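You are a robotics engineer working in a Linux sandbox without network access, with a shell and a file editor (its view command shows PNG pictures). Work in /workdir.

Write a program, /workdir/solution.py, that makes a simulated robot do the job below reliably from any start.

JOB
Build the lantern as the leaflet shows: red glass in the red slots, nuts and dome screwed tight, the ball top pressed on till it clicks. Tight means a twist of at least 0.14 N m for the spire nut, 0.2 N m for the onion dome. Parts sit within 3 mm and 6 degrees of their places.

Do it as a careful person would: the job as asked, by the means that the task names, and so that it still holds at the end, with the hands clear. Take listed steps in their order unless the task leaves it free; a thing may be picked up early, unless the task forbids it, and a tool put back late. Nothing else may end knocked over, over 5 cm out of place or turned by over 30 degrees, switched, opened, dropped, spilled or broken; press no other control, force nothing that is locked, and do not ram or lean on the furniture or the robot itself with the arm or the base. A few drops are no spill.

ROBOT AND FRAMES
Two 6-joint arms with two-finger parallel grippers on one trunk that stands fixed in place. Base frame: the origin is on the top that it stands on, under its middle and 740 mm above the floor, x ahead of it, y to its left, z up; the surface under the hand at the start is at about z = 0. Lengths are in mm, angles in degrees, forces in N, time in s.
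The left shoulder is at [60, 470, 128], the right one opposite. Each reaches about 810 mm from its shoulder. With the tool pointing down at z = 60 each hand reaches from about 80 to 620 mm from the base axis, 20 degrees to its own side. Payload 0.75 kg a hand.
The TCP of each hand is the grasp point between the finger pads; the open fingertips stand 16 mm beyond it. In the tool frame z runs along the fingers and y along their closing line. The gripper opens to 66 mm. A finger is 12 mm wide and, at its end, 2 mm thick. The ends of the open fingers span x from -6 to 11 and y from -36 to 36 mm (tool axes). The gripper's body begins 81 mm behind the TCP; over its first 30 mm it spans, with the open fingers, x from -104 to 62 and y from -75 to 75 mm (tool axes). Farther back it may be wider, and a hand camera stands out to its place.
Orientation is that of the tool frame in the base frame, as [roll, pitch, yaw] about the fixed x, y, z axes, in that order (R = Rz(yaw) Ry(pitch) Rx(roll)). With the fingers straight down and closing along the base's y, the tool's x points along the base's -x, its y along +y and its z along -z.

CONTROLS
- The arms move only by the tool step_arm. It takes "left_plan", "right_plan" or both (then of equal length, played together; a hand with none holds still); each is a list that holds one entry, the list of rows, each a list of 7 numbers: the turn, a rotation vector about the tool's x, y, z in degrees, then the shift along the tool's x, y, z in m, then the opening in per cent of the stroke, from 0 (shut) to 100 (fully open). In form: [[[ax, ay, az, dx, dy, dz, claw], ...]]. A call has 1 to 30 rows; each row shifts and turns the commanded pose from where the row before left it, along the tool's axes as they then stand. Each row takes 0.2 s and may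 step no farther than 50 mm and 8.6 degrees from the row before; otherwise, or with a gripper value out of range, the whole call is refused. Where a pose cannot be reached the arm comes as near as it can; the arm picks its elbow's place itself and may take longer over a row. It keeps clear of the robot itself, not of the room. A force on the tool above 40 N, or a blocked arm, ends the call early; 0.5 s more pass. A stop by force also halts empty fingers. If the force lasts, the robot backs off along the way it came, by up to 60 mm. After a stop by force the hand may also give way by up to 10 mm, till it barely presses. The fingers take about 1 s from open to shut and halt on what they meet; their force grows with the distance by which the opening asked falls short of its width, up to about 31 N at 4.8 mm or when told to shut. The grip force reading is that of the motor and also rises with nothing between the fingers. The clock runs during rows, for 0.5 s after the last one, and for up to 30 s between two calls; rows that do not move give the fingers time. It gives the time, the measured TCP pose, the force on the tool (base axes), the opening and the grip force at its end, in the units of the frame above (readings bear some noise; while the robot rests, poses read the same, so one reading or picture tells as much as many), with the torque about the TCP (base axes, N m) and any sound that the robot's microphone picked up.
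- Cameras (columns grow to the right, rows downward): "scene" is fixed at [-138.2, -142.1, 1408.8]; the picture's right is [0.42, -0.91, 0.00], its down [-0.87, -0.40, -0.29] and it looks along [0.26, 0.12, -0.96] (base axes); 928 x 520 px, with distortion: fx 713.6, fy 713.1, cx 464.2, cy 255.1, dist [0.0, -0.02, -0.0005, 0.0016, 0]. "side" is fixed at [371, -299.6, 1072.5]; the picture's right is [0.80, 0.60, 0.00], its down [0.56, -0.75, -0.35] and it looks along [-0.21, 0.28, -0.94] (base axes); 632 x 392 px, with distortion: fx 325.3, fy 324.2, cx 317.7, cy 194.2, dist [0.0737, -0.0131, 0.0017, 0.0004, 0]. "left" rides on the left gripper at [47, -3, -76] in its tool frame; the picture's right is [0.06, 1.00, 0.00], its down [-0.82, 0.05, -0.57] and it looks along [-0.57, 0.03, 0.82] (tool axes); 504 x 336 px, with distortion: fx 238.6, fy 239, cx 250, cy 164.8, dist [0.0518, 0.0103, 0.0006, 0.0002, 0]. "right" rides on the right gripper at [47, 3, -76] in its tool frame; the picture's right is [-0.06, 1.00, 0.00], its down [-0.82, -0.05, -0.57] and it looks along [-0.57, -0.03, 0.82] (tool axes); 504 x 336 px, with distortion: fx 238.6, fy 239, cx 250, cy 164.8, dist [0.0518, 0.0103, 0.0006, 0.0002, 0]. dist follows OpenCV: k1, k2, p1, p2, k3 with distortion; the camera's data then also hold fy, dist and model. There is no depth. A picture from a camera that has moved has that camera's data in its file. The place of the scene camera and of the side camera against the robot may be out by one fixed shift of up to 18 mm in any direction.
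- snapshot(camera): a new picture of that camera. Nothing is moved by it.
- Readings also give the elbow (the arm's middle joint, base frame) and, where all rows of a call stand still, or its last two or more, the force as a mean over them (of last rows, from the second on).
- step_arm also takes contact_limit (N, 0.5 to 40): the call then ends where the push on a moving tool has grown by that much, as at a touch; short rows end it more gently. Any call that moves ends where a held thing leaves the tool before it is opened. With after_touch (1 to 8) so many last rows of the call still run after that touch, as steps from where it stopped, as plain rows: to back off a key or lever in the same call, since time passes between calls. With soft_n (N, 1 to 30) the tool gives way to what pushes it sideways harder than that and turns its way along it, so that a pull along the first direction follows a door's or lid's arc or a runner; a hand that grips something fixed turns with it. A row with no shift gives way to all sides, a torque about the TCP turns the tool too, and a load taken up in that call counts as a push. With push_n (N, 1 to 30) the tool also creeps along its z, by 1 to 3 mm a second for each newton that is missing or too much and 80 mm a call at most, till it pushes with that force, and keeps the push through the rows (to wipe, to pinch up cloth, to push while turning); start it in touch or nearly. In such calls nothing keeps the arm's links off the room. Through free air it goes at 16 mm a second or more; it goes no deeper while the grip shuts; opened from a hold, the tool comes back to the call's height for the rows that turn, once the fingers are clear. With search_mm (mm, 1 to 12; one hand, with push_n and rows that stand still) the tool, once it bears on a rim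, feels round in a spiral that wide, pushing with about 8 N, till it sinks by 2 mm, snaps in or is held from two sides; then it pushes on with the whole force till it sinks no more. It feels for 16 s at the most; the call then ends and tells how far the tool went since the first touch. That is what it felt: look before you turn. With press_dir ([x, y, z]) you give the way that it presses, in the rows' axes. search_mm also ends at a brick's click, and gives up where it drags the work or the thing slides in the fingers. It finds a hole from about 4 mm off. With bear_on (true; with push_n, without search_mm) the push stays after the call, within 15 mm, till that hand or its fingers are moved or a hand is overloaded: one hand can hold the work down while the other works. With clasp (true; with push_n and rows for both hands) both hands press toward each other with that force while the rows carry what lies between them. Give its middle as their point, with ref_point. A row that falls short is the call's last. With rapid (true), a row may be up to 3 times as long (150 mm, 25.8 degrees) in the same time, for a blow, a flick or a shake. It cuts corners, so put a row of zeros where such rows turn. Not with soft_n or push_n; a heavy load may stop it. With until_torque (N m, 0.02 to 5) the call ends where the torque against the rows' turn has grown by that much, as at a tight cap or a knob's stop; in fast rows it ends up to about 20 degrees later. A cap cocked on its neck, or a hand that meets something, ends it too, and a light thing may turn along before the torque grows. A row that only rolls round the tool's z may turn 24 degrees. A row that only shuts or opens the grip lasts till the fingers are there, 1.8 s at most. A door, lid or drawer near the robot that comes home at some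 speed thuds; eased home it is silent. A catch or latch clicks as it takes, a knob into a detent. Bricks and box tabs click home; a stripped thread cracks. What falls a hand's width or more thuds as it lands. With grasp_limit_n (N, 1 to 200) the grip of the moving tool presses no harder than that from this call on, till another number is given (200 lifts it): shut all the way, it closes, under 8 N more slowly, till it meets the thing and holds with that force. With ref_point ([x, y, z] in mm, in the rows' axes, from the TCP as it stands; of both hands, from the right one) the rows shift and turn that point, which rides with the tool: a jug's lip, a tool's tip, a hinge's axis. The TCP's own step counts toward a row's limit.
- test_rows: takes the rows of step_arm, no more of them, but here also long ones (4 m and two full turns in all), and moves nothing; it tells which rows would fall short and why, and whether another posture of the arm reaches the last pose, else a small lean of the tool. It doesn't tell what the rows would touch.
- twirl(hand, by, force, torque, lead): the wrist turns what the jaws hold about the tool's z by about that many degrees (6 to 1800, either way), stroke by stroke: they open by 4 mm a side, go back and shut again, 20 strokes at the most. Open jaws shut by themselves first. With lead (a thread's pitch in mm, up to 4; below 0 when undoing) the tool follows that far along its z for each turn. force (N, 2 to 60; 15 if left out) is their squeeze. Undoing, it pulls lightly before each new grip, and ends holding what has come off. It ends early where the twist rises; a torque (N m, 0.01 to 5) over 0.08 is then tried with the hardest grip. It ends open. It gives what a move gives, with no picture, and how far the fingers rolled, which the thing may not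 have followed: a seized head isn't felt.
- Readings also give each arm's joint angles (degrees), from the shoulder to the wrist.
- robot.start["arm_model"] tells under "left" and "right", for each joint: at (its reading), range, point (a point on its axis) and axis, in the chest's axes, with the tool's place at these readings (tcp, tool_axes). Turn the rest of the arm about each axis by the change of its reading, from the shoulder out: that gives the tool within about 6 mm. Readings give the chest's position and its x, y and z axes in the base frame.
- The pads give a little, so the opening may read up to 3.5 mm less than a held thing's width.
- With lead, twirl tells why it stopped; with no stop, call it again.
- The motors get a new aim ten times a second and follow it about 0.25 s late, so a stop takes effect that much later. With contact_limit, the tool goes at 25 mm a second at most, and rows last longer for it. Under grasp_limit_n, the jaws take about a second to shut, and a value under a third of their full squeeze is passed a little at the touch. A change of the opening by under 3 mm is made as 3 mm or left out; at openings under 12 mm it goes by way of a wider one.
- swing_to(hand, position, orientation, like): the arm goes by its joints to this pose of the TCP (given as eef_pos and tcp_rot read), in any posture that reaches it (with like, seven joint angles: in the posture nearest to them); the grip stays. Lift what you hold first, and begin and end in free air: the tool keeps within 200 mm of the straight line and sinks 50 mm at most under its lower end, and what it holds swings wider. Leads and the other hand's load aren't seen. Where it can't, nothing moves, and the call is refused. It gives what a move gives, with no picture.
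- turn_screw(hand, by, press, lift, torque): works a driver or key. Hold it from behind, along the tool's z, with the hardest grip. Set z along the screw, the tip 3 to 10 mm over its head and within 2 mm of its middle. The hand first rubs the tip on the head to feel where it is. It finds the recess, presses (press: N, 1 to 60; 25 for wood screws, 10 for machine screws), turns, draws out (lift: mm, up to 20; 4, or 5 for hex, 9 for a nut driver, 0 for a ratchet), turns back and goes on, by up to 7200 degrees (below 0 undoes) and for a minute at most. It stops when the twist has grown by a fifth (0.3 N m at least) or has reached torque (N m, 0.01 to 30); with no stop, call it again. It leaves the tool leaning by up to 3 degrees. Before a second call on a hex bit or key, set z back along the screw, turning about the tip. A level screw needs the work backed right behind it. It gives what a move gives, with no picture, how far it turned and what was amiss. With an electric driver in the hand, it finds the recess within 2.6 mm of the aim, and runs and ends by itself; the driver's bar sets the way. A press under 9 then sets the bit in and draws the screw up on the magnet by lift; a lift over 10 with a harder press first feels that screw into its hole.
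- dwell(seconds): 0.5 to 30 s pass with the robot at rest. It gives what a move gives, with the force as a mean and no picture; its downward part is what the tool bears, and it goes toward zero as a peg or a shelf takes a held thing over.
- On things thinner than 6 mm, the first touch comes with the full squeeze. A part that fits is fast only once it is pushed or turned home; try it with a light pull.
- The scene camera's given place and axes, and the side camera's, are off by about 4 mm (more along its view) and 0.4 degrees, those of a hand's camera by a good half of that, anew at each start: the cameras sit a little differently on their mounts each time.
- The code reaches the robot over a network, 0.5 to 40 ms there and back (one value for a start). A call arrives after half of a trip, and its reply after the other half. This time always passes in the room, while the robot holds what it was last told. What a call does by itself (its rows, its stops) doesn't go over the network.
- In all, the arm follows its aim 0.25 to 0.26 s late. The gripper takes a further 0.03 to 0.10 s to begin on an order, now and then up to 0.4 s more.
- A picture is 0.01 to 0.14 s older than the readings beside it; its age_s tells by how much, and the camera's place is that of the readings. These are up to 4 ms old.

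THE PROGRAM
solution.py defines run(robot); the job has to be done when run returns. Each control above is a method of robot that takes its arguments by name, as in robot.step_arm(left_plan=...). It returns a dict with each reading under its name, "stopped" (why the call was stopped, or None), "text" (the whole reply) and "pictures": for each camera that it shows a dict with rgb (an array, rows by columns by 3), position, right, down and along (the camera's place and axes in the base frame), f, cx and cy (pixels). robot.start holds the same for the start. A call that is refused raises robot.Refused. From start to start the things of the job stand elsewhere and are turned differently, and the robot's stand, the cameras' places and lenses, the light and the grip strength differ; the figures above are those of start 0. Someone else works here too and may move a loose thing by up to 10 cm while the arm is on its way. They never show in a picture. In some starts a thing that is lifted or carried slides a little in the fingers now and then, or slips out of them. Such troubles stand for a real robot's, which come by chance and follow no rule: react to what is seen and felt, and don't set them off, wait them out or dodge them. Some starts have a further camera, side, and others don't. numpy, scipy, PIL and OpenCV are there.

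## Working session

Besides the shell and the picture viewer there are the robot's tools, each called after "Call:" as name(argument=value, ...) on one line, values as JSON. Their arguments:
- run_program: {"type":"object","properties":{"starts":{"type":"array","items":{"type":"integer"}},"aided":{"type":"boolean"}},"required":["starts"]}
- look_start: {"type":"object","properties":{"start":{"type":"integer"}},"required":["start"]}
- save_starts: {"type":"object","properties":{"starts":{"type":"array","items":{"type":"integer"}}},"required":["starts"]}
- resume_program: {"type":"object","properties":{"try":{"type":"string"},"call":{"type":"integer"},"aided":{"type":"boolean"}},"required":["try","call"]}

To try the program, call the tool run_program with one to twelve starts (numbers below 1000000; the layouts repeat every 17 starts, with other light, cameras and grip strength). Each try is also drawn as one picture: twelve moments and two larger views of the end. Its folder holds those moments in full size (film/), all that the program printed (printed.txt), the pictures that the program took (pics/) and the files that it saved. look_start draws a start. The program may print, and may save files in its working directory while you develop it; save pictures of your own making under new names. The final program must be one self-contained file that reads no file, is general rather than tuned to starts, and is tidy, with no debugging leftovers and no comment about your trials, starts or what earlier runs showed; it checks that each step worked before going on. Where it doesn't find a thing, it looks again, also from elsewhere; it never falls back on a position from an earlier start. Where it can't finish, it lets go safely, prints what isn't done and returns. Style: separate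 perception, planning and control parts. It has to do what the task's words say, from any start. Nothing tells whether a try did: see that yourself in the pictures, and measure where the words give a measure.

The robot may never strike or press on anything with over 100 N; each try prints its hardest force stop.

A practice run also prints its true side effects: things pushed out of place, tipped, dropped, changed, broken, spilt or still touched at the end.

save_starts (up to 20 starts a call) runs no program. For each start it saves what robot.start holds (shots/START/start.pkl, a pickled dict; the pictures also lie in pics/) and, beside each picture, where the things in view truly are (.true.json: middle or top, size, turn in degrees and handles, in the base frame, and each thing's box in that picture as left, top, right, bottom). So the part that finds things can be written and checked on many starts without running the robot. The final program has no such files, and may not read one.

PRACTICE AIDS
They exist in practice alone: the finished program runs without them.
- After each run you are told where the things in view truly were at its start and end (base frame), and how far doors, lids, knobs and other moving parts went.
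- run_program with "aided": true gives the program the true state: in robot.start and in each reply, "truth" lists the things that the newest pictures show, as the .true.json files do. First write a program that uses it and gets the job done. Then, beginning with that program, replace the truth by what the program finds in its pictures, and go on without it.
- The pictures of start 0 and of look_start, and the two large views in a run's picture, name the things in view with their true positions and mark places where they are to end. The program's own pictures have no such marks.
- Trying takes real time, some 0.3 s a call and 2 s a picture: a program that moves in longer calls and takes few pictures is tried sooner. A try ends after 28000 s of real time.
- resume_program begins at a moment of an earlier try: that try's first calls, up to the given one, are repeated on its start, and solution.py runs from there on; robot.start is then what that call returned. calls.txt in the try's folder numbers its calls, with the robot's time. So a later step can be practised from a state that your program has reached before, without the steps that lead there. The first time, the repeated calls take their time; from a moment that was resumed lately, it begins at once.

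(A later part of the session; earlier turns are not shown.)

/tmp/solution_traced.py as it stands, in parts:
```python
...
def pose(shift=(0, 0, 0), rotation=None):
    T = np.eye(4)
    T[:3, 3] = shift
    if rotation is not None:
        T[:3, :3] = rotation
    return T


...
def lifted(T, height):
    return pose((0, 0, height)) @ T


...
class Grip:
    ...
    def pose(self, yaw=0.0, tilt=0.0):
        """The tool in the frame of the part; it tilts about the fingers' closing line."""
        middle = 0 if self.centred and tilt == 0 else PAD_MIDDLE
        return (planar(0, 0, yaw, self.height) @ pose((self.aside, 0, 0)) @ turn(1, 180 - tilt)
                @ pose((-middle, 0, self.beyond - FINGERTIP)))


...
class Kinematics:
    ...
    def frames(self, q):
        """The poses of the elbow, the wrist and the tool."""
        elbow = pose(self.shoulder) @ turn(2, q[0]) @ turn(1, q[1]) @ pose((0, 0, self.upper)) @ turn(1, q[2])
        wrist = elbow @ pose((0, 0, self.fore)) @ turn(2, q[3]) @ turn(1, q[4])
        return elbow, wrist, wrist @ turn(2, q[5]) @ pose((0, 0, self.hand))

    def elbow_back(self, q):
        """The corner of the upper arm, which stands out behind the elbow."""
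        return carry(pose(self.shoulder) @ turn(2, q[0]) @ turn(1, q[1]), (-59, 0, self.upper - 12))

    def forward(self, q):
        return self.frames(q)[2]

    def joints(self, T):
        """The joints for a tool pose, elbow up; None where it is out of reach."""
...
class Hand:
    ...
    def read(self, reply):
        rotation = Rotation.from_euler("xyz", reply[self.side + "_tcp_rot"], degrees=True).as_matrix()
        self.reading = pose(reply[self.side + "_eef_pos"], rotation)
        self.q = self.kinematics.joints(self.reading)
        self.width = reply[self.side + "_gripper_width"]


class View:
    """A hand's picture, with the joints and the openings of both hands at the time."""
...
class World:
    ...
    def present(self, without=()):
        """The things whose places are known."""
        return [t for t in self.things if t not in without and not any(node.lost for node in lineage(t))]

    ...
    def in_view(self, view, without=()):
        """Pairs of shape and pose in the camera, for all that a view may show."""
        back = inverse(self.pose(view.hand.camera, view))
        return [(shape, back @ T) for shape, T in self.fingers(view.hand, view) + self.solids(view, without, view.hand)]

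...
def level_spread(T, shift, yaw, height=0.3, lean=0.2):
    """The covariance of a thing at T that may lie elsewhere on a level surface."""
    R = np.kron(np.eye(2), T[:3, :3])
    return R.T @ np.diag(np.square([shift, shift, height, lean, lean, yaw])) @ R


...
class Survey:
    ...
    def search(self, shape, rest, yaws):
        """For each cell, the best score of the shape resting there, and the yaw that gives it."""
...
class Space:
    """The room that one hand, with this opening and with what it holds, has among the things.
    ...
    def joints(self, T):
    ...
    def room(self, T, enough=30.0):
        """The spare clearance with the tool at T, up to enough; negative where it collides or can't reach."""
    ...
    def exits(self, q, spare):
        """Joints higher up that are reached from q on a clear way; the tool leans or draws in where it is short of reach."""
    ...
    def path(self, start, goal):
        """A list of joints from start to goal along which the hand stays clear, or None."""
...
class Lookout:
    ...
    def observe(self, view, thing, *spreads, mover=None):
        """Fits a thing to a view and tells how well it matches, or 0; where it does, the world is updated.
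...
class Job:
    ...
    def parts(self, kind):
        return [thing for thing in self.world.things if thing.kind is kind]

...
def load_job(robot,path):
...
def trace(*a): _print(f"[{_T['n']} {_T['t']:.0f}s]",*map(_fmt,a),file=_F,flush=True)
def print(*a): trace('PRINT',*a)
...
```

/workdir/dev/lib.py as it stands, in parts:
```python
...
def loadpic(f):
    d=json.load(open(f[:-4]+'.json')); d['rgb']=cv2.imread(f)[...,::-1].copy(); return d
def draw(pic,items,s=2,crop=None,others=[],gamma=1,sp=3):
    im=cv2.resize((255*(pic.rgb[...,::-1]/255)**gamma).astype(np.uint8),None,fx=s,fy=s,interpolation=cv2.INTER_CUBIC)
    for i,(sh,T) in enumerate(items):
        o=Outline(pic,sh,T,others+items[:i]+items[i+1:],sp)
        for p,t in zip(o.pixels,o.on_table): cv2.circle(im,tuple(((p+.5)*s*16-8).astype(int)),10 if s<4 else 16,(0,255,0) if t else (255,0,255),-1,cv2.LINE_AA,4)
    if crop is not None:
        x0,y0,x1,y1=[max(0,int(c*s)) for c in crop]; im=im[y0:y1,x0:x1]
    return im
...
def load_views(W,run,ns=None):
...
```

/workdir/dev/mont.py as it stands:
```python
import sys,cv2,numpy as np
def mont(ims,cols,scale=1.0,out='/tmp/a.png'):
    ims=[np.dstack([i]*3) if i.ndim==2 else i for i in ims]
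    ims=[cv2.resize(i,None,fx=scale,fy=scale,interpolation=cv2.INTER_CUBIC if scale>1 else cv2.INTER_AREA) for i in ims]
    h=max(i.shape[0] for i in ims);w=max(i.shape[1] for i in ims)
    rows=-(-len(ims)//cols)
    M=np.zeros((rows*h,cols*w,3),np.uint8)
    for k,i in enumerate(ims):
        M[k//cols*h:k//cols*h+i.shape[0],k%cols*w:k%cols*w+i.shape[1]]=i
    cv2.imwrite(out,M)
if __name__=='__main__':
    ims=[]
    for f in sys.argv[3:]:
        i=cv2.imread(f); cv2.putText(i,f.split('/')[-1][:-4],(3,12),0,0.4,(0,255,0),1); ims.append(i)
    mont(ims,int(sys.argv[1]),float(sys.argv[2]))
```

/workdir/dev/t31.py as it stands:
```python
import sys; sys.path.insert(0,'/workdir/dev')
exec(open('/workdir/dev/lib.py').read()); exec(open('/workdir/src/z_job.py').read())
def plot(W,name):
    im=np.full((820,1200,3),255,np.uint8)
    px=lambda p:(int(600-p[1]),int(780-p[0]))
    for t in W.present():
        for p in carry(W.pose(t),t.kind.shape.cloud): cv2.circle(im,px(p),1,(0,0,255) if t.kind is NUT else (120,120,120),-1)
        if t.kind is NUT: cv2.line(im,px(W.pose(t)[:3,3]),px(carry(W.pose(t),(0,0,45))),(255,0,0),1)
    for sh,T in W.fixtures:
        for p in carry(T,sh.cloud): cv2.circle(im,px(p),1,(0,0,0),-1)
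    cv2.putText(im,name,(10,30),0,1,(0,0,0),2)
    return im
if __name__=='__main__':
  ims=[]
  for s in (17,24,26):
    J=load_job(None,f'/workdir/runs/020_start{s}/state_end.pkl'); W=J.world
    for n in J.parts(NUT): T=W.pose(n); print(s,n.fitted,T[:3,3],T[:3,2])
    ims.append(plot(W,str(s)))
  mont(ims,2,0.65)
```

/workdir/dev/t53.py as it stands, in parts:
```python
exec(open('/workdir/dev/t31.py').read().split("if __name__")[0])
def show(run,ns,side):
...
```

Call:
resume_program(try="025_start43", call=382, aided=true)

```text
start 43: the program ran to its end; ended at 560 s after 26 calls; force stops 0; side effects: ln panel5 is still touched; ln panel5 does not stay where it was left; picture: runs/026_start43/film.png
truly, at the start (base frame, mm): lantern base middle [209.0, 38.0, 63.0], turned -91.0 degrees; candle socket middle [59.0, -217.0, 14.0], turned -49.0 degrees; short candle middle [387.0, -124.0, 29.0], turned 2.0 degrees; lantern column middle [206.0, 444.0, 60.0], turned -90.0 degrees; pierced brass panel middle [297.0, 446.0, 59.0], turned -24.0 degrees; lantern column middle [206.0, 394.0, 60.0], turned -90.0 degrees; red glass panel middle [311.0, 297.0, 59.0], turned -24.0 degrees; lantern column middle [206.0, 344.0, 60.0], turned -90.0 degrees; pierced brass panel middle [301.0, 396.0, 59.0], turned -24.0 degrees; lantern column middle [205.0, 294.0, 60.0], turned -90.0 degrees; red glass panel middle [316.0, 247.0, 59.0], turned -24.0 degrees; lantern column middle [205.0, 244.0, 60.0], turned -90.0 degrees; pierced brass panel middle [306.0, 346.0, 59.0], turned -24.0 degrees; lantern column middle [205.0, 194.0, 60.0], turned -90.0 degrees; red glass panel middle [321.0, 197.0, 59.0], turned -24.0 degrees; lantern roof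 middle [269.0, -303.0, 14.0], turned 162.0 degrees
truly, at the end (base frame, mm): lantern base middle [209.0, 38.0, 63.0], turned -91.0 degrees; candle socket middle [210.0, 39.0, 30.0], turned -156.0 degrees; short candle middle [210.0, 38.0, 57.0], turned 47.0 degrees; lantern column middle [210.0, 100.0, 64.0], turned -90.0 degrees; pierced brass panel middle [250.0, 324.0, 34.0], turned 72.0 degrees; lantern column middle [156.0, 70.0, 64.0], turned -137.0 degrees; red glass panel middle [251.0, 178.0, 37.0], turned 94.0 degrees; lantern column middle [264.0, 68.0, 64.0], turned -122.0 degrees; pierced brass panel middle [260.0, 268.0, 36.0], turned 117.0 degrees; lantern column middle [155.0, 8.0, 64.0], turned -122.0 degrees; red glass panel middle [248.0, 125.0, 14.0], turned -131.0 degrees; lantern column middle [263.0, 6.0, 64.0], turned -92.0 degrees; pierced brass panel middle [262.0, 221.0, 37.0], turned 105.0 degrees; lantern column middle [208.0, -24.0, 64.0], turned -106.0 degrees; red glass panel middle [168.0, -30.0, 109.0], turned -31.0 degrees; lantern roof middle [269.0, -303.0, 14.0], turned 162.0 degrees
0 None [('red glass panel', [309.0, 304.0, 77.0], 11, [29.0, 125.0]), ('red glass panel', [315.0, 255.0, 82.0], 11, [35.0, 130.0]), ('red glass panel', [320.0, 199.0, 90.0], 1, [43.0, 137.0])]
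[319.6, 194.7, 176.7] [-0.9, 1.5, -12.6] None
2 None [('red glass panel', [302.0, 308.0, 103.0], 19, [53.0, 152.0]), ('red glass panel', [308.0, 260.0, 115.0], 19, [65.0, 164.0]), ('red glass panel', [320.0, 200.0, 134.0], 2, [87.0, 182.0])]
[306.2, 128.4, 208.5] [-10.6, 14.4, -10.8] None
4 None [('red glass panel', [297.0, 238.0, 120.0], 27, [70.0, 171.0]), ('red glass panel', [299.0, 191.0, 137.0], 27, [86.0, 187.0]), ('red glass panel', [309.0, 132.0, 166.0], 4, [118.0, 214.0])]
[277.2, 63.9, 235.8] [-8.9, 15.2, -9.9] None
6 None [('red glass panel', [250.0, 178.0, 37.0], 95, [12.0, 63.0]), ('red glass panel', [239.0, 127.0, 40.0], 93, [15.0, 64.0]), ('red glass panel', [281.0, 65.0, 193.0], 7, [145.0, 242.0])]
[225.6, 9.8, 267.0] [-7.9, 19.8, -13.5] None
8 None [('red glass panel', [251.0, 178.0, 37.0], 95, [12.0, 63.0]), ('red glass panel', [248.0, 125.0, 14.0], 106, [0.0, 29.0]), ('red glass panel', [231.0, 10.0, 225.0], 11, [176.0, 274.0])]
[165.4, -28.8, 291.9] [-4.8, 23.3, -15.9] None
10 None [('red glass panel', [251.0, 178.0, 37.0], 95, [12.0, 63.0]), ('red glass panel', [248.0, 125.0, 14.0], 106, [0.0, 29.0]), ('red glass panel', [172.0, -32.0, 251.0], 14, [201.0, 300.0])]
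[166.2, -38.2, 223.1] [1.2, -5.1, 6.5] None
12 None [('red glass panel', [251.0, 178.0, 37.0], 95, [12.0, 63.0]), ('red glass panel', [248.0, 125.0, 14.0], 106, [0.0, 29.0]), ('red glass panel', [171.0, -37.0, 181.0], 7, [133.0, 230.0])]
[164.7, -36.6, 157.8] [2.1, -6.4, 6.2] None
14 None [('red glass panel', [251.0, 178.0, 37.0], 95, [12.0, 63.0]), ('red glass panel', [248.0, 125.0, 14.0], 106, [0.0, 29.0]), ('red glass panel', [168.0, -31.0, 117.0], 1, [69.0, 164.0])]
[164.7, -35.2, 150.1] [1.7, -4.3, 5.7] None
16 None [('red glass panel', [251.0, 178.0, 37.0], 95, [12.0, 63.0]), ('red glass panel', [248.0, 125.0, 14.0], 106, [0.0, 29.0]), ('red glass panel', [168.0, -30.0, 109.0], 1, [62.0, 157.0])]
```

```bash
cd /workdir && export OMP_NUM_THREADS=1 && cp /tmp/solution_traced.py solution.py && python3 - <<'E'
import json,glob,re,numpy as np
np.set_printoptions(suppress=True,precision=2,linewidth=200)
for s in range(0,17):
    fs=glob.glob(f'shots/{s}/pics/*scene.true.json')
    if not fs: continue
    d=json.load(open(fs[0])); ts=d if isinstance(d,list) else d.get('things',d)
    print(s,[(t['yaw'],t['tilt']) for t in ts if ' panel' in t['name'] and 'rack' not in t['name']],[(t['yaw']) for t in ts if 'rack' in t['name']])
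rows=[];loose=[]
for f in sorted(glob.glob('runs/025_start*/trace.txt')):
    L=open(f).read().split('\n')
    for i,l in enumerate(L):
        if 'rack match' in l and 'LOOSE' in l: loose.append((f[9:16],l[:120]))
        if 'gripped panel' in l:
            fits=[x for x in L[max(0,i-14):i] if re.search(r'fit \d+ panel match',x)]
            if len(fits)>=2 and any('panel rack match' in x for x in L[i-14:i]):
                d=sum(np.array(re.search(r'd \[(.*?)\]',x).group(1).split(),float) for x in fits[-2:]); rows.append(d)
rows=np.array(rows); print(len(rows)); print(np.sort(rows[:,5])); print(np.sort(rows[:,3])); print(np.sort(rows[:,1]))
for l in loose: print(*l)
E
ls runs/026_start43 runs/026_start43/pics | head -50; cat dev/lib.py
```

```text
0 [(-29.0, 2), (-29.0, 2), (-29.0, 2), (-29.0, 2), (-29.0, 2), (-29.0, 2)] []
1 [(-29.0, 2), (-29.0, 2), (-29.0, 2), (-29.0, 2), (-29.0, 2), (-29.0, 2)] []
2 [(-29.0, 2), (-29.0, 2), (-29.0, 2), (-29.0, 2), (-29.0, 2), (-29.0, 2)] []
3 [(-23.0, 2), (-23.0, 2), (-23.0, 2), (-23.0, 2), (-23.0, 2), (-23.0, 2)] []
4 [(-29.0, 2), (-29.0, 2), (-29.0, 2), (-29.0, 2), (-29.0, 2), (-29.0, 2)] []
5 [(-24.0, 2), (-24.0, 2), (-24.0, 2), (-24.0, 2), (-24.0, 2), (-24.0, 2)] []
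6 [(-7.0, 2), (-7.0, 2), (-7.0, 2), (-7.0, 2), (-7.0, 2), (-7.0, 2)] []
7 [(-35.0, 2), (-35.0, 2), (-35.0, 2), (-35.0, 2), (-35.0, 2), (-35.0, 2)] []
8 [(-33.0, 2), (-33.0, 2), (-33.0, 2), (-33.0, 2), (-33.0, 2), (-33.0, 2)] []
9 [(-24.0, 2), (-24.0, 2), (-24.0, 2), (-24.0, 2), (-24.0, 2), (-24.0, 2)] []
10 [(-29.0, 2), (-29.0, 2), (-29.0, 2), (-29.0, 2), (-29.0, 2), (-29.0, 2)] []
11 [(-31.0, 2), (-31.0, 2), (-31.0, 2), (-31.0, 2), (-31.0, 2), (-31.0, 2)] []
12 [(-18.0, 2), (-18.0, 2), (-18.0, 2), (-18.0, 2), (-18.0, 2), (-18.0, 2)] []
13 [(-52.0, 2), (-52.0, 2), (-52.0, 2), (-52.0, 2), (-52.0, 2), (-52.0, 2)] []
14 [(-26.0, 2), (-26.0, 2), (-26.0, 2), (-26.0, 2), (-26.0, 2), (-26.0, 2)] []
15 [(-31.0, 2), (-31.0, 2), (-31.0, 2), (-31.0, 2), (-31.0, 2), (-31.0, 2)] []
16 [(-39.0, 2), (-39.0, 2), (-39.0, 2), (-39.0, 2), (-39.0, 2), (-39.0, 2)] []
74
[-0.34 -0.32 -0.3  -0.27 -0.24 -0.23 -0.21 -0.2  -0.2  -0.18 -0.18 -0.16 -0.14 -0.13 -0.13 -0.11 -0.11 -0.1  -0.09 -0.09 -0.09 -0.09 -0.07 -0.07 -0.07 -0.06 -0.06 -0.05 -0.05 -0.04 -0.04 -0.03 -0.01
 -0.01 -0.01 -0.01  0.    0.    0.01  0.02  0.02  0.04  0.04  0.05  0.05  0.06  0.06  0.07  0.07  0.07  0.08  0.08  0.09  0.1   0.11  0.11  0.12  0.12  0.13  0.15  0.15  0.18  0.2   0.2   0.22  0.24
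  0.25  0.3   0.77  4.51  4.95  5.01  5.86  6.26]
[-0.88 -0.04  0.03  0.88  1.54  1.95  2.01  2.06  2.17  2.19  2.24  2.27  2.28  2.29  2.3   2.34  2.39  2.42  2.43  2.43  2.43  2.44  2.44  2.45  2.45  2.46  2.48  2.49  2.49  2.49  2.49  2.49  2.5
  2.52  2.52  2.52  2.53  2.54  2.54  2.54  2.54  2.54  2.55  2.55  2.55  2.56  2.56  2.56  2.57  2.57  2.57  2.58  2.59  2.6   2.6   2.6   2.62  2.62  2.63  2.64  2.65  2.67  2.67  2.73  2.77  2.78
  2.8   2.85  2.88  2.97  4.2   5.45  7.86  7.88]
[-0.66 -0.58 -0.55 -0.48 -0.32 -0.21 -0.18 -0.17 -0.16 -0.15 -0.12 -0.11 -0.1  -0.07 -0.07 -0.05 -0.05 -0.04 -0.04 -0.03 -0.02 -0.02  0.    0.01  0.01  0.02  0.02  0.02  0.02  0.04  0.04  0.07  0.1
  0.1   0.1   0.12  0.13  0.14  0.14  0.16  0.17  0.18  0.18  0.19  0.19  0.2   0.2   0.21  0.22  0.23  0.23  0.27  0.28  0.31  0.32  0.34  0.39  0.4   0.41  0.41  0.42  0.44  0.51  0.61  0.7   0.79
  0.8   0.83  0.9   1.01  1.09  1.45  1.85  2.21]
start38 [561 734s] fit 561 panel rack match 0.77 n 465 cost 1.82 d [ 0.44 -1.78  0.7  -0.08  0.06  1.68] LOOSE
start38 [1181 1508s] fit 1181 panel rack match 0.73 n 288 cost 7.08 d [-1.98 -9.75  0.66 -0.06 -0.11  4.41] LOOSE
start39 [473 615s] fit 473 panel rack match 0.64 n 353 cost 3.35 d [ 1.36  1.88  0.65 -0.09 -0.06 -0.22] LOOSE
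start41 [555 760s] fit 555 panel rack match 0.69 n 331 cost 4.53 d [ 2.5   1.66  0.71 -0.1  -0.09 -0.25] LOOSE
start41 [577 785s] fit 577 panel rack match 0.77 n 379 cost 1.17 d [-2.38 -1.87 -0.01 -0.02  0.06  0.26] LOOSE
start43 [401 572s] fit 401 panel rack match 0.49 n 356 cost 23.18 d [-13.11   4.11   0.5   -0.05   0.15  -4.32] LOOSE
start43 [429 600s] fit 429 panel rack match 0.56 n 392 cost 3.09 d [-2.2   0.4   0.8  -0.13  0.06 -0.79] LOOSE
start43 [485 662s] fit 485 panel rack match 0.58 n 417 cost 0.81 d [-2.31  1.27 -0.07 -0.01 -0.01  0.43] LOOSE
start43 [506 690s] fit 506 panel rack match 0.78 n 118 cost 1.50 d [-2.04 -4.98  0.06  0.    0.08  0.98] LOOSE
start43 [514 722s] fit 514 panel rack match 0.57 n 351 cost 4.85 d [ 2.58  6.   -0.53  0.06 -0.   -1.15] LOOSE
start43 [536 748s] fit 532 panel rack match 0.81 n 268 cost 0.41 d [-2.99  0.62 -0.04  0.05  0.03 -0.24] LOOSE
start43 [536 748s] fit 536 panel rack match 0.55 n 458 cost 2.33 d [-2.23 -4.27  0.38 -0.18  0.19  0.97] LOOSE
runs/026_start43:
calls.txt
film
film.png
pics
printed.txt
solution.py
x00_left.png
x00_scene.png
x02_left.png
x02_scene.png
x04_left.png
x04_scene.png
x06_left.png
x06_scene.png
x08_left.png
x08_scene.png
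x10_left.png
x10_scene.png
x12_left.png
x12_scene.png
x14_left.png
x14_scene.png
x16_left.png
x16_scene.png

runs/026_start43/pics:
424_left.json
424_left.png
425_scene.json
425_scene.png
427_left.json
427_left.png
428_scene.json
428_scene.png
430_left.json
430_left.png
431_scene.json
431_scene.png
433_left.json
433_left.png
434_scene.json
434_scene.png
436_left.json
436_left.png
437_scene.json
437_scene.png
439_left.json
439_left.png
440_scene.json
import glob,os,pickle,json,time,sys
def trace(*a): print(*a)
def trace_fit(*a): pass
def trace_hunt(W,t,*a): print("hunted",*a)
for f in sorted(glob.glob('/workdir/src/[a-y]_*.py')): exec(compile(open(f).read(),f,'exec'))
from mont import mont
np.set_printoptions(linewidth=200,suppress=True,precision=2)
def campose(d):
    u,_,v=np.linalg.svd(np.array([d['right'],d['down'],d['along']]).T); return pose(d['position'],u@v)
def loadpic(f):
    d=json.load(open(f[:-4]+'.json')); d['rgb']=cv2.imread(f)[...,::-1].copy(); return d
def draw(pic,items,s=2,crop=None,others=[],gamma=1,sp=3):
    im=cv2.resize((255*(pic.rgb[...,::-1]/255)**gamma).astype(np.uint8),None,fx=s,fy=s,interpolation=cv2.INTER_CUBIC)
    for i,(sh,T) in enumerate(items):
        o=Outline(pic,sh,T,others+items[:i]+items[i+1:],sp)
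        for p,t in zip(o.pixels,o.on_table): cv2.circle(im,tuple(((p+.5)*s*16-8).astype(int)),10 if s<4 else 16,(0,255,0) if t else (255,0,255),-1,cv2.LINE_AA,4)
    if crop is not None:
        x0,y0,x1,y1=[max(0,int(c*s)) for c in crop]; im=im[y0:y1,x0:x1]
    return im
def tune(make,x0,views,steps,rounds=3,cov=np.diag([2,2,2,.7,.7,.7])**2):
    """views: list of [pic,T,others]; coordinate search on sharp edge score."""
    x=dict(x0)
    def score(x,update=False):
        sh=make(**x); t=0
        for v in views:
            f=refine(v[0],sh,v[1],cov if len(v)<4 else v[3],v[2],np.zeros(6))
            if f is None: continue
            t+=f.match
            if update: v[1]=f.T
        return t/len(views)
    for r in range(rounds):
        score(x,True)
        for k,st in steps.items():
            st=st/(1.4**r); ds=np.array([-1,0,1.])*st; sc=[score({**x,k:x[k]+d}) for d in ds]
            a,b,_=np.polyfit(ds,sc,2); x[k]=round(x[k]+(np.clip(-b/2/a,-st,st) if a<0 else ds[np.argmax(sc)]),2)
        print({k:float(v) for k,v in x.items()},round(score(x,True),3),flush=True)
    return x
def mkview(W,e):
    h=W.hands[e['h']]; h.read(e['o']); return View(h,e['pic'])
def calib(s,run='004'):
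    st=pickle.load(open(f'/workdir/shots/{s}/start.pkl','rb')); W=World(st)
    L=pickle.load(open(f'/workdir/runs/{run}_start{s}/log.pkl','rb'))
    t=[t for t in json.load(open(f'/workdir/shots/{s}/pics/000_scene.true.json'))['things'] if 'base' in t['name']][0]
    B=W.add(BASE); W.put(B,None,planar(*t['centre'][:2],t['yaw']+60),[3,3,.5,0.05,0.05,2]); V=[]
    for e in L:
        if e['kind']=='pic' and e['h'] in W.hands:
            v=mkview(W,e); V.append(v)
            if e['tag']=='base':
                f=W.fit(v,B); W.absorb(v,B,f); v.cost=f.cost
    return W,V
def load_run(run):
    """World with calibrated errors and all views of a try."""
    s=int(run.split('start')[1]); D=f'/workdir/runs/{run}'
    st=pickle.load(open(f'/workdir/shots/{s%17}/start.pkl','rb'))
    for h in('left','right'): st['pictures'][h]=loadpic(f'{D}/pics/000_{h}.png')
    W=World(st); base=W.add(BASE); x,P,rest=pickle.load(open(D+'/w.pkl','rb')); n=len(W.x); W.x=x[:n].copy(); W.P=P[:n,:n].copy(); base.rest=rest; base.lost=False
    V=[]
    for f in sorted(glob.glob(D+'/pics/*.png')):
        h=f[:-4].split('_')[-1]
        if h in W.hands and '/000_' not in f: v=View(W.hands[h],loadpic(f)); v.width=66; v.n=f.split('/')[-1][:3]; V.append(v)
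    return W,base,V
def topview(a): return np.ascontiguousarray((np.clip(a,0,1)*255).astype(np.uint8).transpose(1,0,*range(2,a.ndim))[::-1,::-1])
def joint_log(run,state=None):
    """per hand: list of (n, t, q_cmd rows, q_read, width, options)"""
    s=int(run.split('start')[1].split('_')[0]); st=pickle.load(open(f'/workdir/shots/{s%17}/start.pkl','rb')); W=World(st)
    L=pickle.load(open(f'/workdir/runs/{run}/log.pkl','rb')); out={'left':[],'right':[]}; cmd={}
    if state: cmd=dict(zip(('left','right'),[a[0] for a in pickle.load(open('/workdir/runs/'+state,'rb'))['arms']]))
    for n,name,k,o in L:
        for h,H in W.hands.items():
            if name=='swing_to' and k['hand']==h: cmd[h]=pose(k['position'],Rotation.from_euler('xyz',k['orientation'],degrees=True).as_matrix())
            if name=='step_arm' and h+'_plan' in k and h in cmd:
                qs=[H.kinematics.joints(cmd[h])]
                for r in k[h+'_plan'][0]:
                    cmd[h]=cmd[h]@from_twist(np.r_[np.array(r[3:6])*1000,r[:3]]); qs.append(H.kinematics.joints(cmd[h]))
                H.read(o)
                if not o['stopped'] and all(q is not None for q in qs): out[h].append((n,o['t'],np.array(qs),H.q.copy(),H.width,o))
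    return out,W
_T={'n':0}
exec(open('/workdir/dev/state.py').read())
def load_views(W,run,ns=None):
    D=f'/workdir/runs/{run}'; V={}; hands=list(W.hands.values())
    recs=pickle.load(open(D+'/views.pkl','rb'))
    files=sorted([f for f in glob.glob(D+'/pics/*.png') if '/000_' not in f],key=lambda f:int(f.split('/')[-1].split('_')[0]))
    keep=[(h.q,h.width) for h in hands]
    for (n,side,js),f in list(zip(recs[::-1],files[::-1]))[::-1]:
        assert f.endswith(side+'.png')
        if ns is None or n in ns:
            for H,(q,w) in zip(hands,js): H.q,H.width=q,w
            v=View(hands,W.hands[side],loadpic(f)); v.n=n; V[n]=v
    for h,(q,w) in zip(hands,keep): h.q,h.width=q,w
    return V
def crop_at(W,v,t,r=28,s=7,shape=None,T=None,dots=True):
    T=W.relative(t,v.hand.camera,v) if T is None else T; sh=shape or t.kind.shape; c=v.picture.project(carry(T,sh.centre)[None])[0]
    return draw(v.picture,[(sh,T)] if dots else [],s,(c[0]-r,c[1]-r,c[0]+r,c[1]+r),gamma=.8)
```

```bash
cd /workdir && export OMP_NUM_THREADS=1 && cat > /tmp/t.py <<'E'
exec(open('/workdir/dev/t31.py').read().split("if __name__")[0])
J=load_job(None,'/workdir/runs/025_start43/state_done8.pkl'); W=J.world; L=J.lookout
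V=load_views(W,'025_start43',[374,377]); rack=J.racks[1]
p=min(J.parts(PANEL),key=lambda p:W.pose(p)[1,3])
for t in J.parts(PANEL): W.P[t.index[5],:]=0; W.P[:,t.index[5]]=0; W.P[t.index[5],t.index[5]]=0.04
for n,v in V.items():
    print(L.observe(v,rack), L.observe(v,p,level_spread(W.pose(p),0.7,0.1,0.1,0.3)),W.x[p.index])
h=W.hands['left']; h.width=1.3
d=loadpic('/workdir/runs/026_start43/pics/424_left.png'); v=View(W.hands.values(),h,d); h.q=v.joints[h]
W.put(p,rack,lifted(p.rest,31),np.zeros(6))
for sp in (level_spread(W.pose(rack),0.15,0.08,0,0),level_spread(W.pose(rack),3,3,0,0)):
    f=W.fit(v,rack,sp); print(f.match,f.count,f.cost)
ims=[draw(v.picture,[(rack.kind.shape,f.T)],others=W.in_view(v,[rack]))]
mont(ims,1,1)
E
python3 /tmp/t.py
```

```text
0.8243825741645958 0.858591438830342 [-0.42  0.07  0.06  2.27  0.18  0.06]
0.7904197911884655 0.9217537453304461 [-0.5  -0.08  0.    2.39  0.16  0.1 ]
0.2965746192857202 204 1.4607958390338804
0.35722817580929433 250 5.513255965848181
```

View /tmp/a.png

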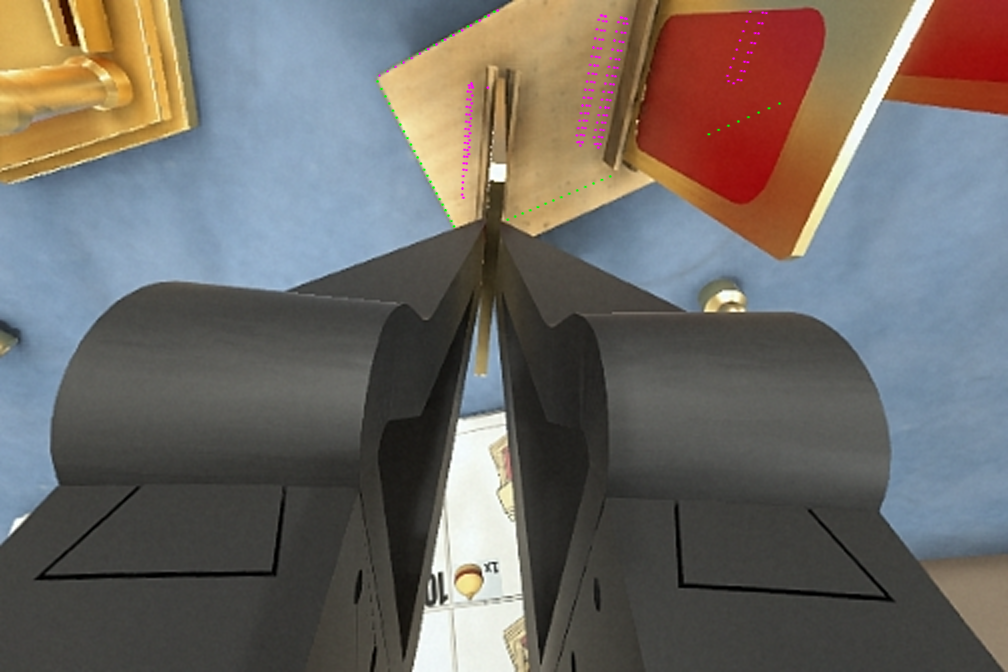

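```bash
cd /workdir && for d in runs/025_start* runs/02[01]_start*; do echo "$d $(grep -E 'move ball' $d/trace.txt | head -1 | cut -d' ' -f5,8) $(grep -E '\] push' $d/trace.txt | cut -d' ' -f4- | cut -c1-50 | tr '\n' '|' | cut -c1-200)"; done | grep -E "left|right"; grep -nE "DONE|TROUBLE|PRINT|^\[.*\] move" runs/025_start34/trace.txt | tail -48 | cut -c1-170
```

```text
runs/025_start31 right 0.00 13  18.20|16 snap 15.80|
runs/025_start32 right 20.00 13  17.80|16 snap 18.10|
runs/025_start34 right 20.00 13  16.10|16  12.20|
runs/025_start35 right 0.00 13  16.50|16 snap 15.90|
runs/025_start37 right 0.00 13  16.80|16 snap 16.70|
runs/025_start38 right 20.00 13 snap 15.80|
runs/025_start39 right 0.00 13  17.80|16 snap 16.20|
runs/025_start40 right 0.00 13  18.20|16 snap 18.20|
runs/025_start41 right 10.00 13  18.20|16  15.80|16 snap 13.70|
runs/020_start18 right 0.00 13  18.10|16 snap 18.10|
runs/020_start22 right 0.00 13  16.30|16 snap 16.30|
runs/020_start23 right 10.00 13  18.30|16 snap 18.30|
runs/020_start25 right 0.00 13  18.20|16 snap 15.80|
runs/020_start27 right 0.00 13  18.00|16  18.00|16 snap 13.60|
runs/020_start28 right 10.00 13  18.40|16  16.00|16 snap 14.00|
runs/020_start29 right 10.00 13  18.20|16  17.90|16 snap 13.60|
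655:[581 806s] move nut right 7.28 tilt 42.00 grip 8 19 5 direct False [110.    40.     0.33]
657:[581 806s] PRINT Trouble: the right arm has no clear way.
658:[581 806s] TROUBLE the right arm has no clear way [ 139.09 -254.35    8.77] ['take', '_travel2', 'travel'] 
660:[582 811s] move nut right 7.89 tilt 52.00 grip 8 19 5 direct False [110.    40.     1.98]
662:[582 811s] PRINT Trouble: the right arm has no clear way.
663:[582 811s] TROUBLE the right arm has no clear way [ 139.09 -254.35    8.77] ['take', '_travel2', 'travel'] 
665:[583 818s] move nut right 9.30 tilt 42.00 grip 8 19 5 direct False [110.    40.     0.33]
667:[583 818s] PRINT Trouble: the right arm has no clear way.
668:[583 818s] TROUBLE the right arm has no clear way [ 139.09 -254.35    8.77] ['take', '_travel2', 'travel'] 
670:[584 831s] move nut right 9.45 tilt 58.00 grip 8 19 5 direct False [110.    40.     2.94]
688:[603 862s] move roof right 3.12 tilt 10.00 grip 13 56.40 7 direct True [318.58  15.31 112.62]
725:[637 901s] DONE 15 roof [317.78  15.57 127.07] TRUE lantern roof [316.0, 15.0, 126.0] yaw -31.0 tilt 0 z [112.0, 140.0]
727:[637 901s] move nut right 3.92 tilt 0.00 grip 8 19 5 direct True [316.38 -47.11 116.68]
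805:[740 1031s] DONE 16 nut [313.72 -48.56 129.49] 
807:[740 1031s] move nut left 5.35 tilt 0.00 grip 8 19 5 direct True [374.49  40.26 116.44]
906:[859 1189s] DONE 17 nut [372.78  43.15 129.65] 
908:[859 1189s] move nut left 4.54 tilt 0.00 grip 8 19 5 direct True [266.08  50.3  116.72]
981:[950 1306s] DONE 18 nut [263.44  49.45 130.32] 
983:[950 1306s] move dome right 5.90 tilt 0.00 grip 12 59 8 direct False [140. -35.   0.]
1005:[974 1336s] move dome left 3.63 tilt 0.00 grip 12 59 8 direct True [314.63  14.43 134.26]
1049:[1063 1428s] DONE 19 dome [316.6   16.55 162.58] 
1051:[1063 1428s] move ball right 4.74 tilt 20.00 grip 12 20 7 direct True [316.72  16.53 182.58]
1077:[1089 1464s] PRINT Trouble: a pose is out of the right arm's reach.
1078:[1089 1464s] TROUBLE a pose is out of the right arm's reach [315.97  16.52 195.53] ['fasten', 'press', 'settle', 'lower', 'aim'] 
1084:[1094 1468s] PRINT Trouble: a pose is out of the right arm's reach.
1085:[1094 1468s] TROUBLE a pose is out of the right arm's reach [315.95  16.3  194.7 ] ['fasten', 'regrip', 'settle', 'lower', 'aim'] 
1091:[1099 1473s] PRINT Trouble: a pose is out of the right arm's reach.
1092:[1099 1473s] TROUBLE a pose is out of the right arm's reach [316.04  16.29 194.72] ['fasten', 'regrip', 'settle', 'lower', 'aim'] 
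1098:[1104 1478s] PRINT Trouble: a pose is out of the right arm's reach.
1099:[1104 1478s] TROUBLE a pose is out of the right arm's reach [316.08  16.14 194.8 ] ['fasten', 'regrip', 'settle', 'lower', 'aim'] 
1105:[1109 1482s] PRINT Trouble: a pose is out of the right arm's reach.
1106:[1109 1482s] TROUBLE a pose is out of the right arm's reach [316.04  15.95 194.88] ['fasten', 'regrip', 'settle', 'lower', 'aim'] 
1112:[1114 1487s] PRINT Trouble: a pose is out of the right arm's reach.
1113:[1114 1487s] TROUBLE a pose is out of the right arm's reach [316.02  15.86 195.  ] ['fasten', 'regrip', 'settle', 'lower', 'aim'] 
1119:[1119 1491s] PRINT Trouble: a pose is out of the right arm's reach.
1120:[1119 1491s] TROUBLE a pose is out of the right arm's reach [316.08  15.83 195.01] ['fasten', 'regrip', 'settle', 'lower', 'aim'] 
1126:[1124 1496s] PRINT Trouble: a pose is out of the right arm's reach.
1127:[1124 1496s] TROUBLE a pose is out of the right arm's reach [316.1   15.75 195.09] ['fasten', 'regrip', 'settle', 'lower', 'aim'] 
1133:[1129 1500s] PRINT Trouble: a pose is out of the right arm's reach.
1134:[1129 1500s] TROUBLE a pose is out of the right arm's reach [315.94  15.92 195.1 ] ['fasten', 'regrip', 'settle', 'lower', 'aim'] 
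1140:[1134 1505s] PRINT Trouble: a pose is out of the right arm's reach.
1141:[1134 1505s] TROUBLE a pose is out of the right arm's reach [316.07  16.08 194.95] ['fasten', 'regrip', 'settle', 'lower', 'aim'] 
1147:[1139 1509s] PRINT Trouble: a pose is out of the right arm's reach.
1148:[1139 1509s] TROUBLE a pose is out of the right arm's reach [316.1   16.1  194.87] ['fasten', 'regrip', 'settle', 'lower', 'aim'] 
1154:[1144 1514s] PRINT Trouble: a pose is out of the right arm's reach.
1155:[1144 1514s] TROUBLE a pose is out of the right arm's reach [316.1   16.07 195.01] ['fasten', 'regrip', 'settle', 'lower', 'aim'] 
1157:[1144 1514s] PRINT Stopped: the ball can't be fitted.
1158:[1145 1518s] PRINT Not fitted: ball
```

```bash
cd /workdir && export OMP_NUM_THREADS=1 && cat dev/t50.py | head -40; cat > /tmp/t.py <<'E'
exec(open('/workdir/dev/t31.py').read().split("if __name__")[0])
for n in (581,582,583):
    f=f'/workdir/runs/025_start34/state_noway{n}.pkl'
    J=load_job(None,f); W=J.world; ex=pickle.load(open(f,'rb'))['extra']; h=W.hands[ex['side']]; T=ex['T']
    sp=Space(W,h,66); g=sp.joints(T); q=h.kinematics.joints(W.pose(h))
    print(n,'widths',[x.width for x in W.hands.values()],[a.opening for a in J.lookout.arms],'q',q,'goal',g,'T',T[:3,3],T[:3,2],'room',sp.room(T),sp.room(W.pose(h)), 'other',W.hands['left'].q)
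    for o in (66,41):
        sp=Space(W,h,o); print(o,sp.room(T),[(e[0],e[1]) for e in sp.exits(g,6)], sp.path(q,g))
E
python3 /tmp/t.py
```

```text
exec(open('/workdir/dev/t31.py').read().split("if __name__")[0])
J=load_job(None,'/workdir/runs/023_start23/state_trouble109.pkl'); W=J.world
p=[t for t in J.parts(PANEL) if t.parent is None][0]; parts,places=J.steps()[3]
t=time.time(); m=J.plan(p,places[0],places[1:]); print(m.grip.aside,time.time()-t)
J=load_job(None,'/workdir/runs/024_start23/state_trouble149.pkl'); W=J.world
p=W.children(W.hands['left'])[0]; parts,places=J.steps()[3]
ax=polar(np.sin(19.55*RAD),86.36,np.cos(19.55*RAD)); x=polar(1,-3.6); x=unit(np.cross(np.cross(ax,x),ax))
W.put(p,None,pose(np.array([393.5,249.65,57.1])-47*ax,np.array([x,np.cross(ax,x),ax]).T),np.zeros(6)); W.hands['left'].q=PARKED.copy()
for g in places:
    t=time.time(); m=J.plan(p,g,[]); print(m.grip.aside,time.time()-t)
for h in W.hands.values(): print(plan_fetch(W,p,W.pose(p),h).cost)
581 widths [14.3, 30.8] [14.4, 31] q [ 81.1   46.63  66.69 -23.39  33.51  37.17] goal [106.03  10.5  129.94 -45.53  71.23 142.22] T [ 138.45 -254.26   63.36] [ 0.73 -0.11 -0.67] room 24.167776181664593 10.613112492097805 other [  0.35  -9.08  78.44  -0.63 110.22  -1.96]
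66 24.167776181664593 [(array([106.03,  10.5 , 129.94, -45.53,  71.23, 142.22]), 6), (array([106.03,   6.05, 128.29, -44.25,  75.55, 137.74]), 6), (array([106.03,   2.16, 126.19, -43.34,  79.87, 133.5 ]), 6)] None
41 21.24248195243595 [(array([106.03,  10.5 , 129.94, -45.53,  71.23, 142.22]), 6), (array([106.03,   6.05, 128.29, -44.25,  75.55, 137.74]), 6), (array([106.03,   2.16, 126.19, -43.34,  79.87, 133.5 ]), 6)] None
582 widths [14.3, 30.8] [14.4, 31] q [ 81.13  43.7   63.47 -19.96  39.34  33.18] goal [101.09   5.3  130.24 -39.65  65.16 -46.69] T [ 135.51 -253.82   60.59] [ 0.61 -0.09 -0.79] room 24.399478069403887 24.880541939252367 other [  0.35  -9.15  78.48  -0.62 110.15  -1.96]
66 24.399478069403887 [(array([101.09,   5.3 , 130.24, -39.65,  65.16, -46.69]), 6), (array([101.09,   1.22, 128.17, -38.06,  69.96, -50.86]), 6)] None
41 22.457717767153536 [(array([101.09,   5.3 , 130.24, -39.65,  65.16, -46.69]), 6), (array([101.09,   1.22, 128.17, -38.06,  69.96, -50.86]), 6)] None
583 widths [14.3, 30.8] [14.4, 31] q [ 81.17  41.73  58.64 -17.53  46.23  30.27] goal [106.03  10.5  129.94 -45.53  71.23 142.22] T [ 138.45 -254.26   63.36] [ 0.73 -0.11 -0.67] room 24.167776181664593 30.0 other [  0.33  -9.18  78.46  -0.62 110.2   -1.99]
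66 24.167776181664593 [(array([106.03,  10.5 , 129.94, -45.53,  71.23, 142.22]), 6), (array([106.03,   6.05, 128.29, -44.25,  75.55, 137.74]), 6), (array([106.03,   2.16, 126.19, -43.34,  79.87, 133.5 ]), 6)] None
41 21.24248195243595 [(array([106.03,  10.5 , 129.94, -45.53,  71.23, 142.22]), 6), (array([106.03,   6.05, 128.29, -44.25,  75.55, 137.74]), 6), (array([106.03,   2.16, 126.19, -43.34,  79.87, 133.5 ]), 6)] None
```

```bash
cd /workdir && export OMP_NUM_THREADS=1 && cat > /tmp/t.py <<'E'
exec(open('/workdir/dev/t31.py').read().split("if __name__")[0])
for n in (583,):
    f=f'/workdir/runs/025_start34/state_noway{n}.pkl'
    J=load_job(None,f); W=J.world; ex=pickle.load(open(f,'rb'))['extra']; h=W.hands[ex['side']]; T=ex['T']
    sp=Space(W,h,41); g=sp.joints(T); q=h.kinematics.joints(W.pose(h))
    print(W.right_wall,[(t.kind.name,W.pose(t)[:3,3]) for t in W.present() if t.parent is None])
    e=sp.exits(g,6)[-1][0]
    middle = np.array([(q[0] + g[0]) / 2, 0, 85, 0, 95, (q[5] + g[5]) / 2])
    for a,b in ((q,e),(middle,e),(q,middle)):
        for s in np.linspace(0,1,8):
            x=a+s*(b-a); TT=h.kinematics.forward(x); print(x,TT[:3,3],h.kinematics.frames(x)[1][:3,3],round(sp.room(TT),1),h.kinematics.elbow_back(x)[1])
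        print()
E
python3 /tmp/t.py
```

```text
-576 [('base', array([318.21,  15.18,   0.64])), ('leaflet', array([565.,  10.,   0.])), ('column rack', array([142.38, 252.51,  -0.44])), ('panel rack', array([291.09, 323.99,  -0.79])), ('roof', array([ 272.46, -191.2 ,   -0.02])), ('dome', array([ 447.05, -312.32,    0.6 ])), ('ball', array([ 246.96, -320.33,   -0.11])), ('nut', array([154.47,  -4.38,   0.27])), ('nut', array([196.59, 126.78,  -0.05])), ('nut', array([ 152.45, -256.31,    8.74]))]
[ 81.17  41.73  58.64 -17.53  46.23  30.27] [196.58 126.06 141.93] [136.59  22.89 302.07] 30.0 -320.1218912794335
[ 84.72  36.08  68.29 -21.22  51.03  45.02] [167.19  79.06 129.17] [103.34  -1.14 300.56] 9.6 -345.0613017789833
[ 88.27  30.43  77.94 -24.91  55.84  59.77] [144.63  26.6  119.42] [ 73.27 -30.47 297.01] -6.7 -371.9977548915476
[ 91.82  24.77  87.59 -28.59  60.65  74.51] [129.35 -29.48 112.76] [ 47.11 -64.49 291.36] -12.8 -400.36487200177146
[ 95.37  19.12  97.24 -32.28  65.45  89.26] [121.47 -87.33 109.11] [  25.45 -102.52  283.57] 1.9 -429.5609000336219
[ 98.92  13.47 106.89 -35.97  70.26 104.01] [ 120.76 -145.14  108.24] [   8.79 -143.79  273.61] 30.0 -458.9640337114569
[102.48   7.82 116.54 -39.66  75.07 118.75] [ 126.68 -201.26  109.81] [  -2.49 -187.47  261.5 ] 30.0 -487.94825243140093
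[106.03   2.16 126.19 -43.34  79.87 133.5 ] [ 138.45 -254.26  113.36] [  -8.15 -232.69  247.26] 30.0 -515.899264175967

[93.6   0.   85.    0.   95.   86.25] [  41.25 -171.62  260.1 ] [  41.25 -171.62  459.82] 30.0 -528.783748429419
[95.37  0.31 90.88 -6.19 92.84 93.  ] [  54.49 -181.57  229.35] [  31.76 -169.62  427.41] 30.0 -527.0610479941389
[ 97.15   0.62  96.77 -12.38  90.68  99.75] [  68.47 -193.3   201.94] [  22.56 -171.41  395.07] 30.0 -525.2909886518125
[ 98.92   0.93 102.65 -18.58  88.52 106.5 ] [  82.93 -205.99  178.  ] [  13.99 -176.91  363.17] 30.0 -523.4783663221584
[100.7    1.24 108.54 -24.77  86.36 113.25] [  97.55 -218.94  157.49] [   6.35 -186.    332.08] 30.0 -521.628013114427
[102.48   1.55 114.42 -30.96  84.2  120.  ] [ 111.94 -231.54  140.15] [  -0.05 -198.49  302.18] 30.0 -519.7447893353818
[104.25   1.86 120.31 -37.15  82.04 126.75] [ 125.7  -243.38  125.61] [  -4.96 -214.15  273.79] 30.0 -517.833575474204
[106.03   2.16 126.19 -43.34  79.87 133.5 ] [ 138.45 -254.26  113.36] [  -8.15 -232.69  247.26] 30.0 -515.899264175967

[ 81.17  41.73  58.64 -17.53  46.23  30.27] [196.58 126.06 141.93] [136.59  22.89 302.07] 30.0 -320.1218912794335
[ 82.94  35.77  62.4  -15.03  53.2   38.27] [171.45  92.9  163.44] [118.46   2.25 333.32] 19.2 -346.9387730079361
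[ 84.72  29.81  66.17 -12.52  60.16  46.27] [146.34  56.02 183.41] [101.47 -21.39 361.96] 9.0 -375.4189793556974
[ 86.49  23.85  69.94 -10.02  67.13  54.26] [121.82  15.74 201.83] [ 85.87 -47.67 387.77] -1.4 -405.1798665396151
[88.27 17.88 73.7  -7.51 74.1  62.26] [ 98.49 -27.6  218.72] [ 71.89 -76.25 410.58] -11.6 -435.817816633852
[90.05 11.92 77.47 -5.01 81.07 70.26] [ 76.91 -73.59 234.06] [  59.71 -106.71  430.26] -5.5 -466.91484927657757
[91.82  5.96 81.23 -2.5  88.03 78.25] [  57.65 -121.77  247.86] [  49.47 -138.64  446.69] 24.8 -498.04548632317017
[93.6   0.   85.    0.   95.   86.25] [  41.25 -171.62  260.1 ] [  41.25 -171.62  459.82] 30.0 -528.783748429419
```

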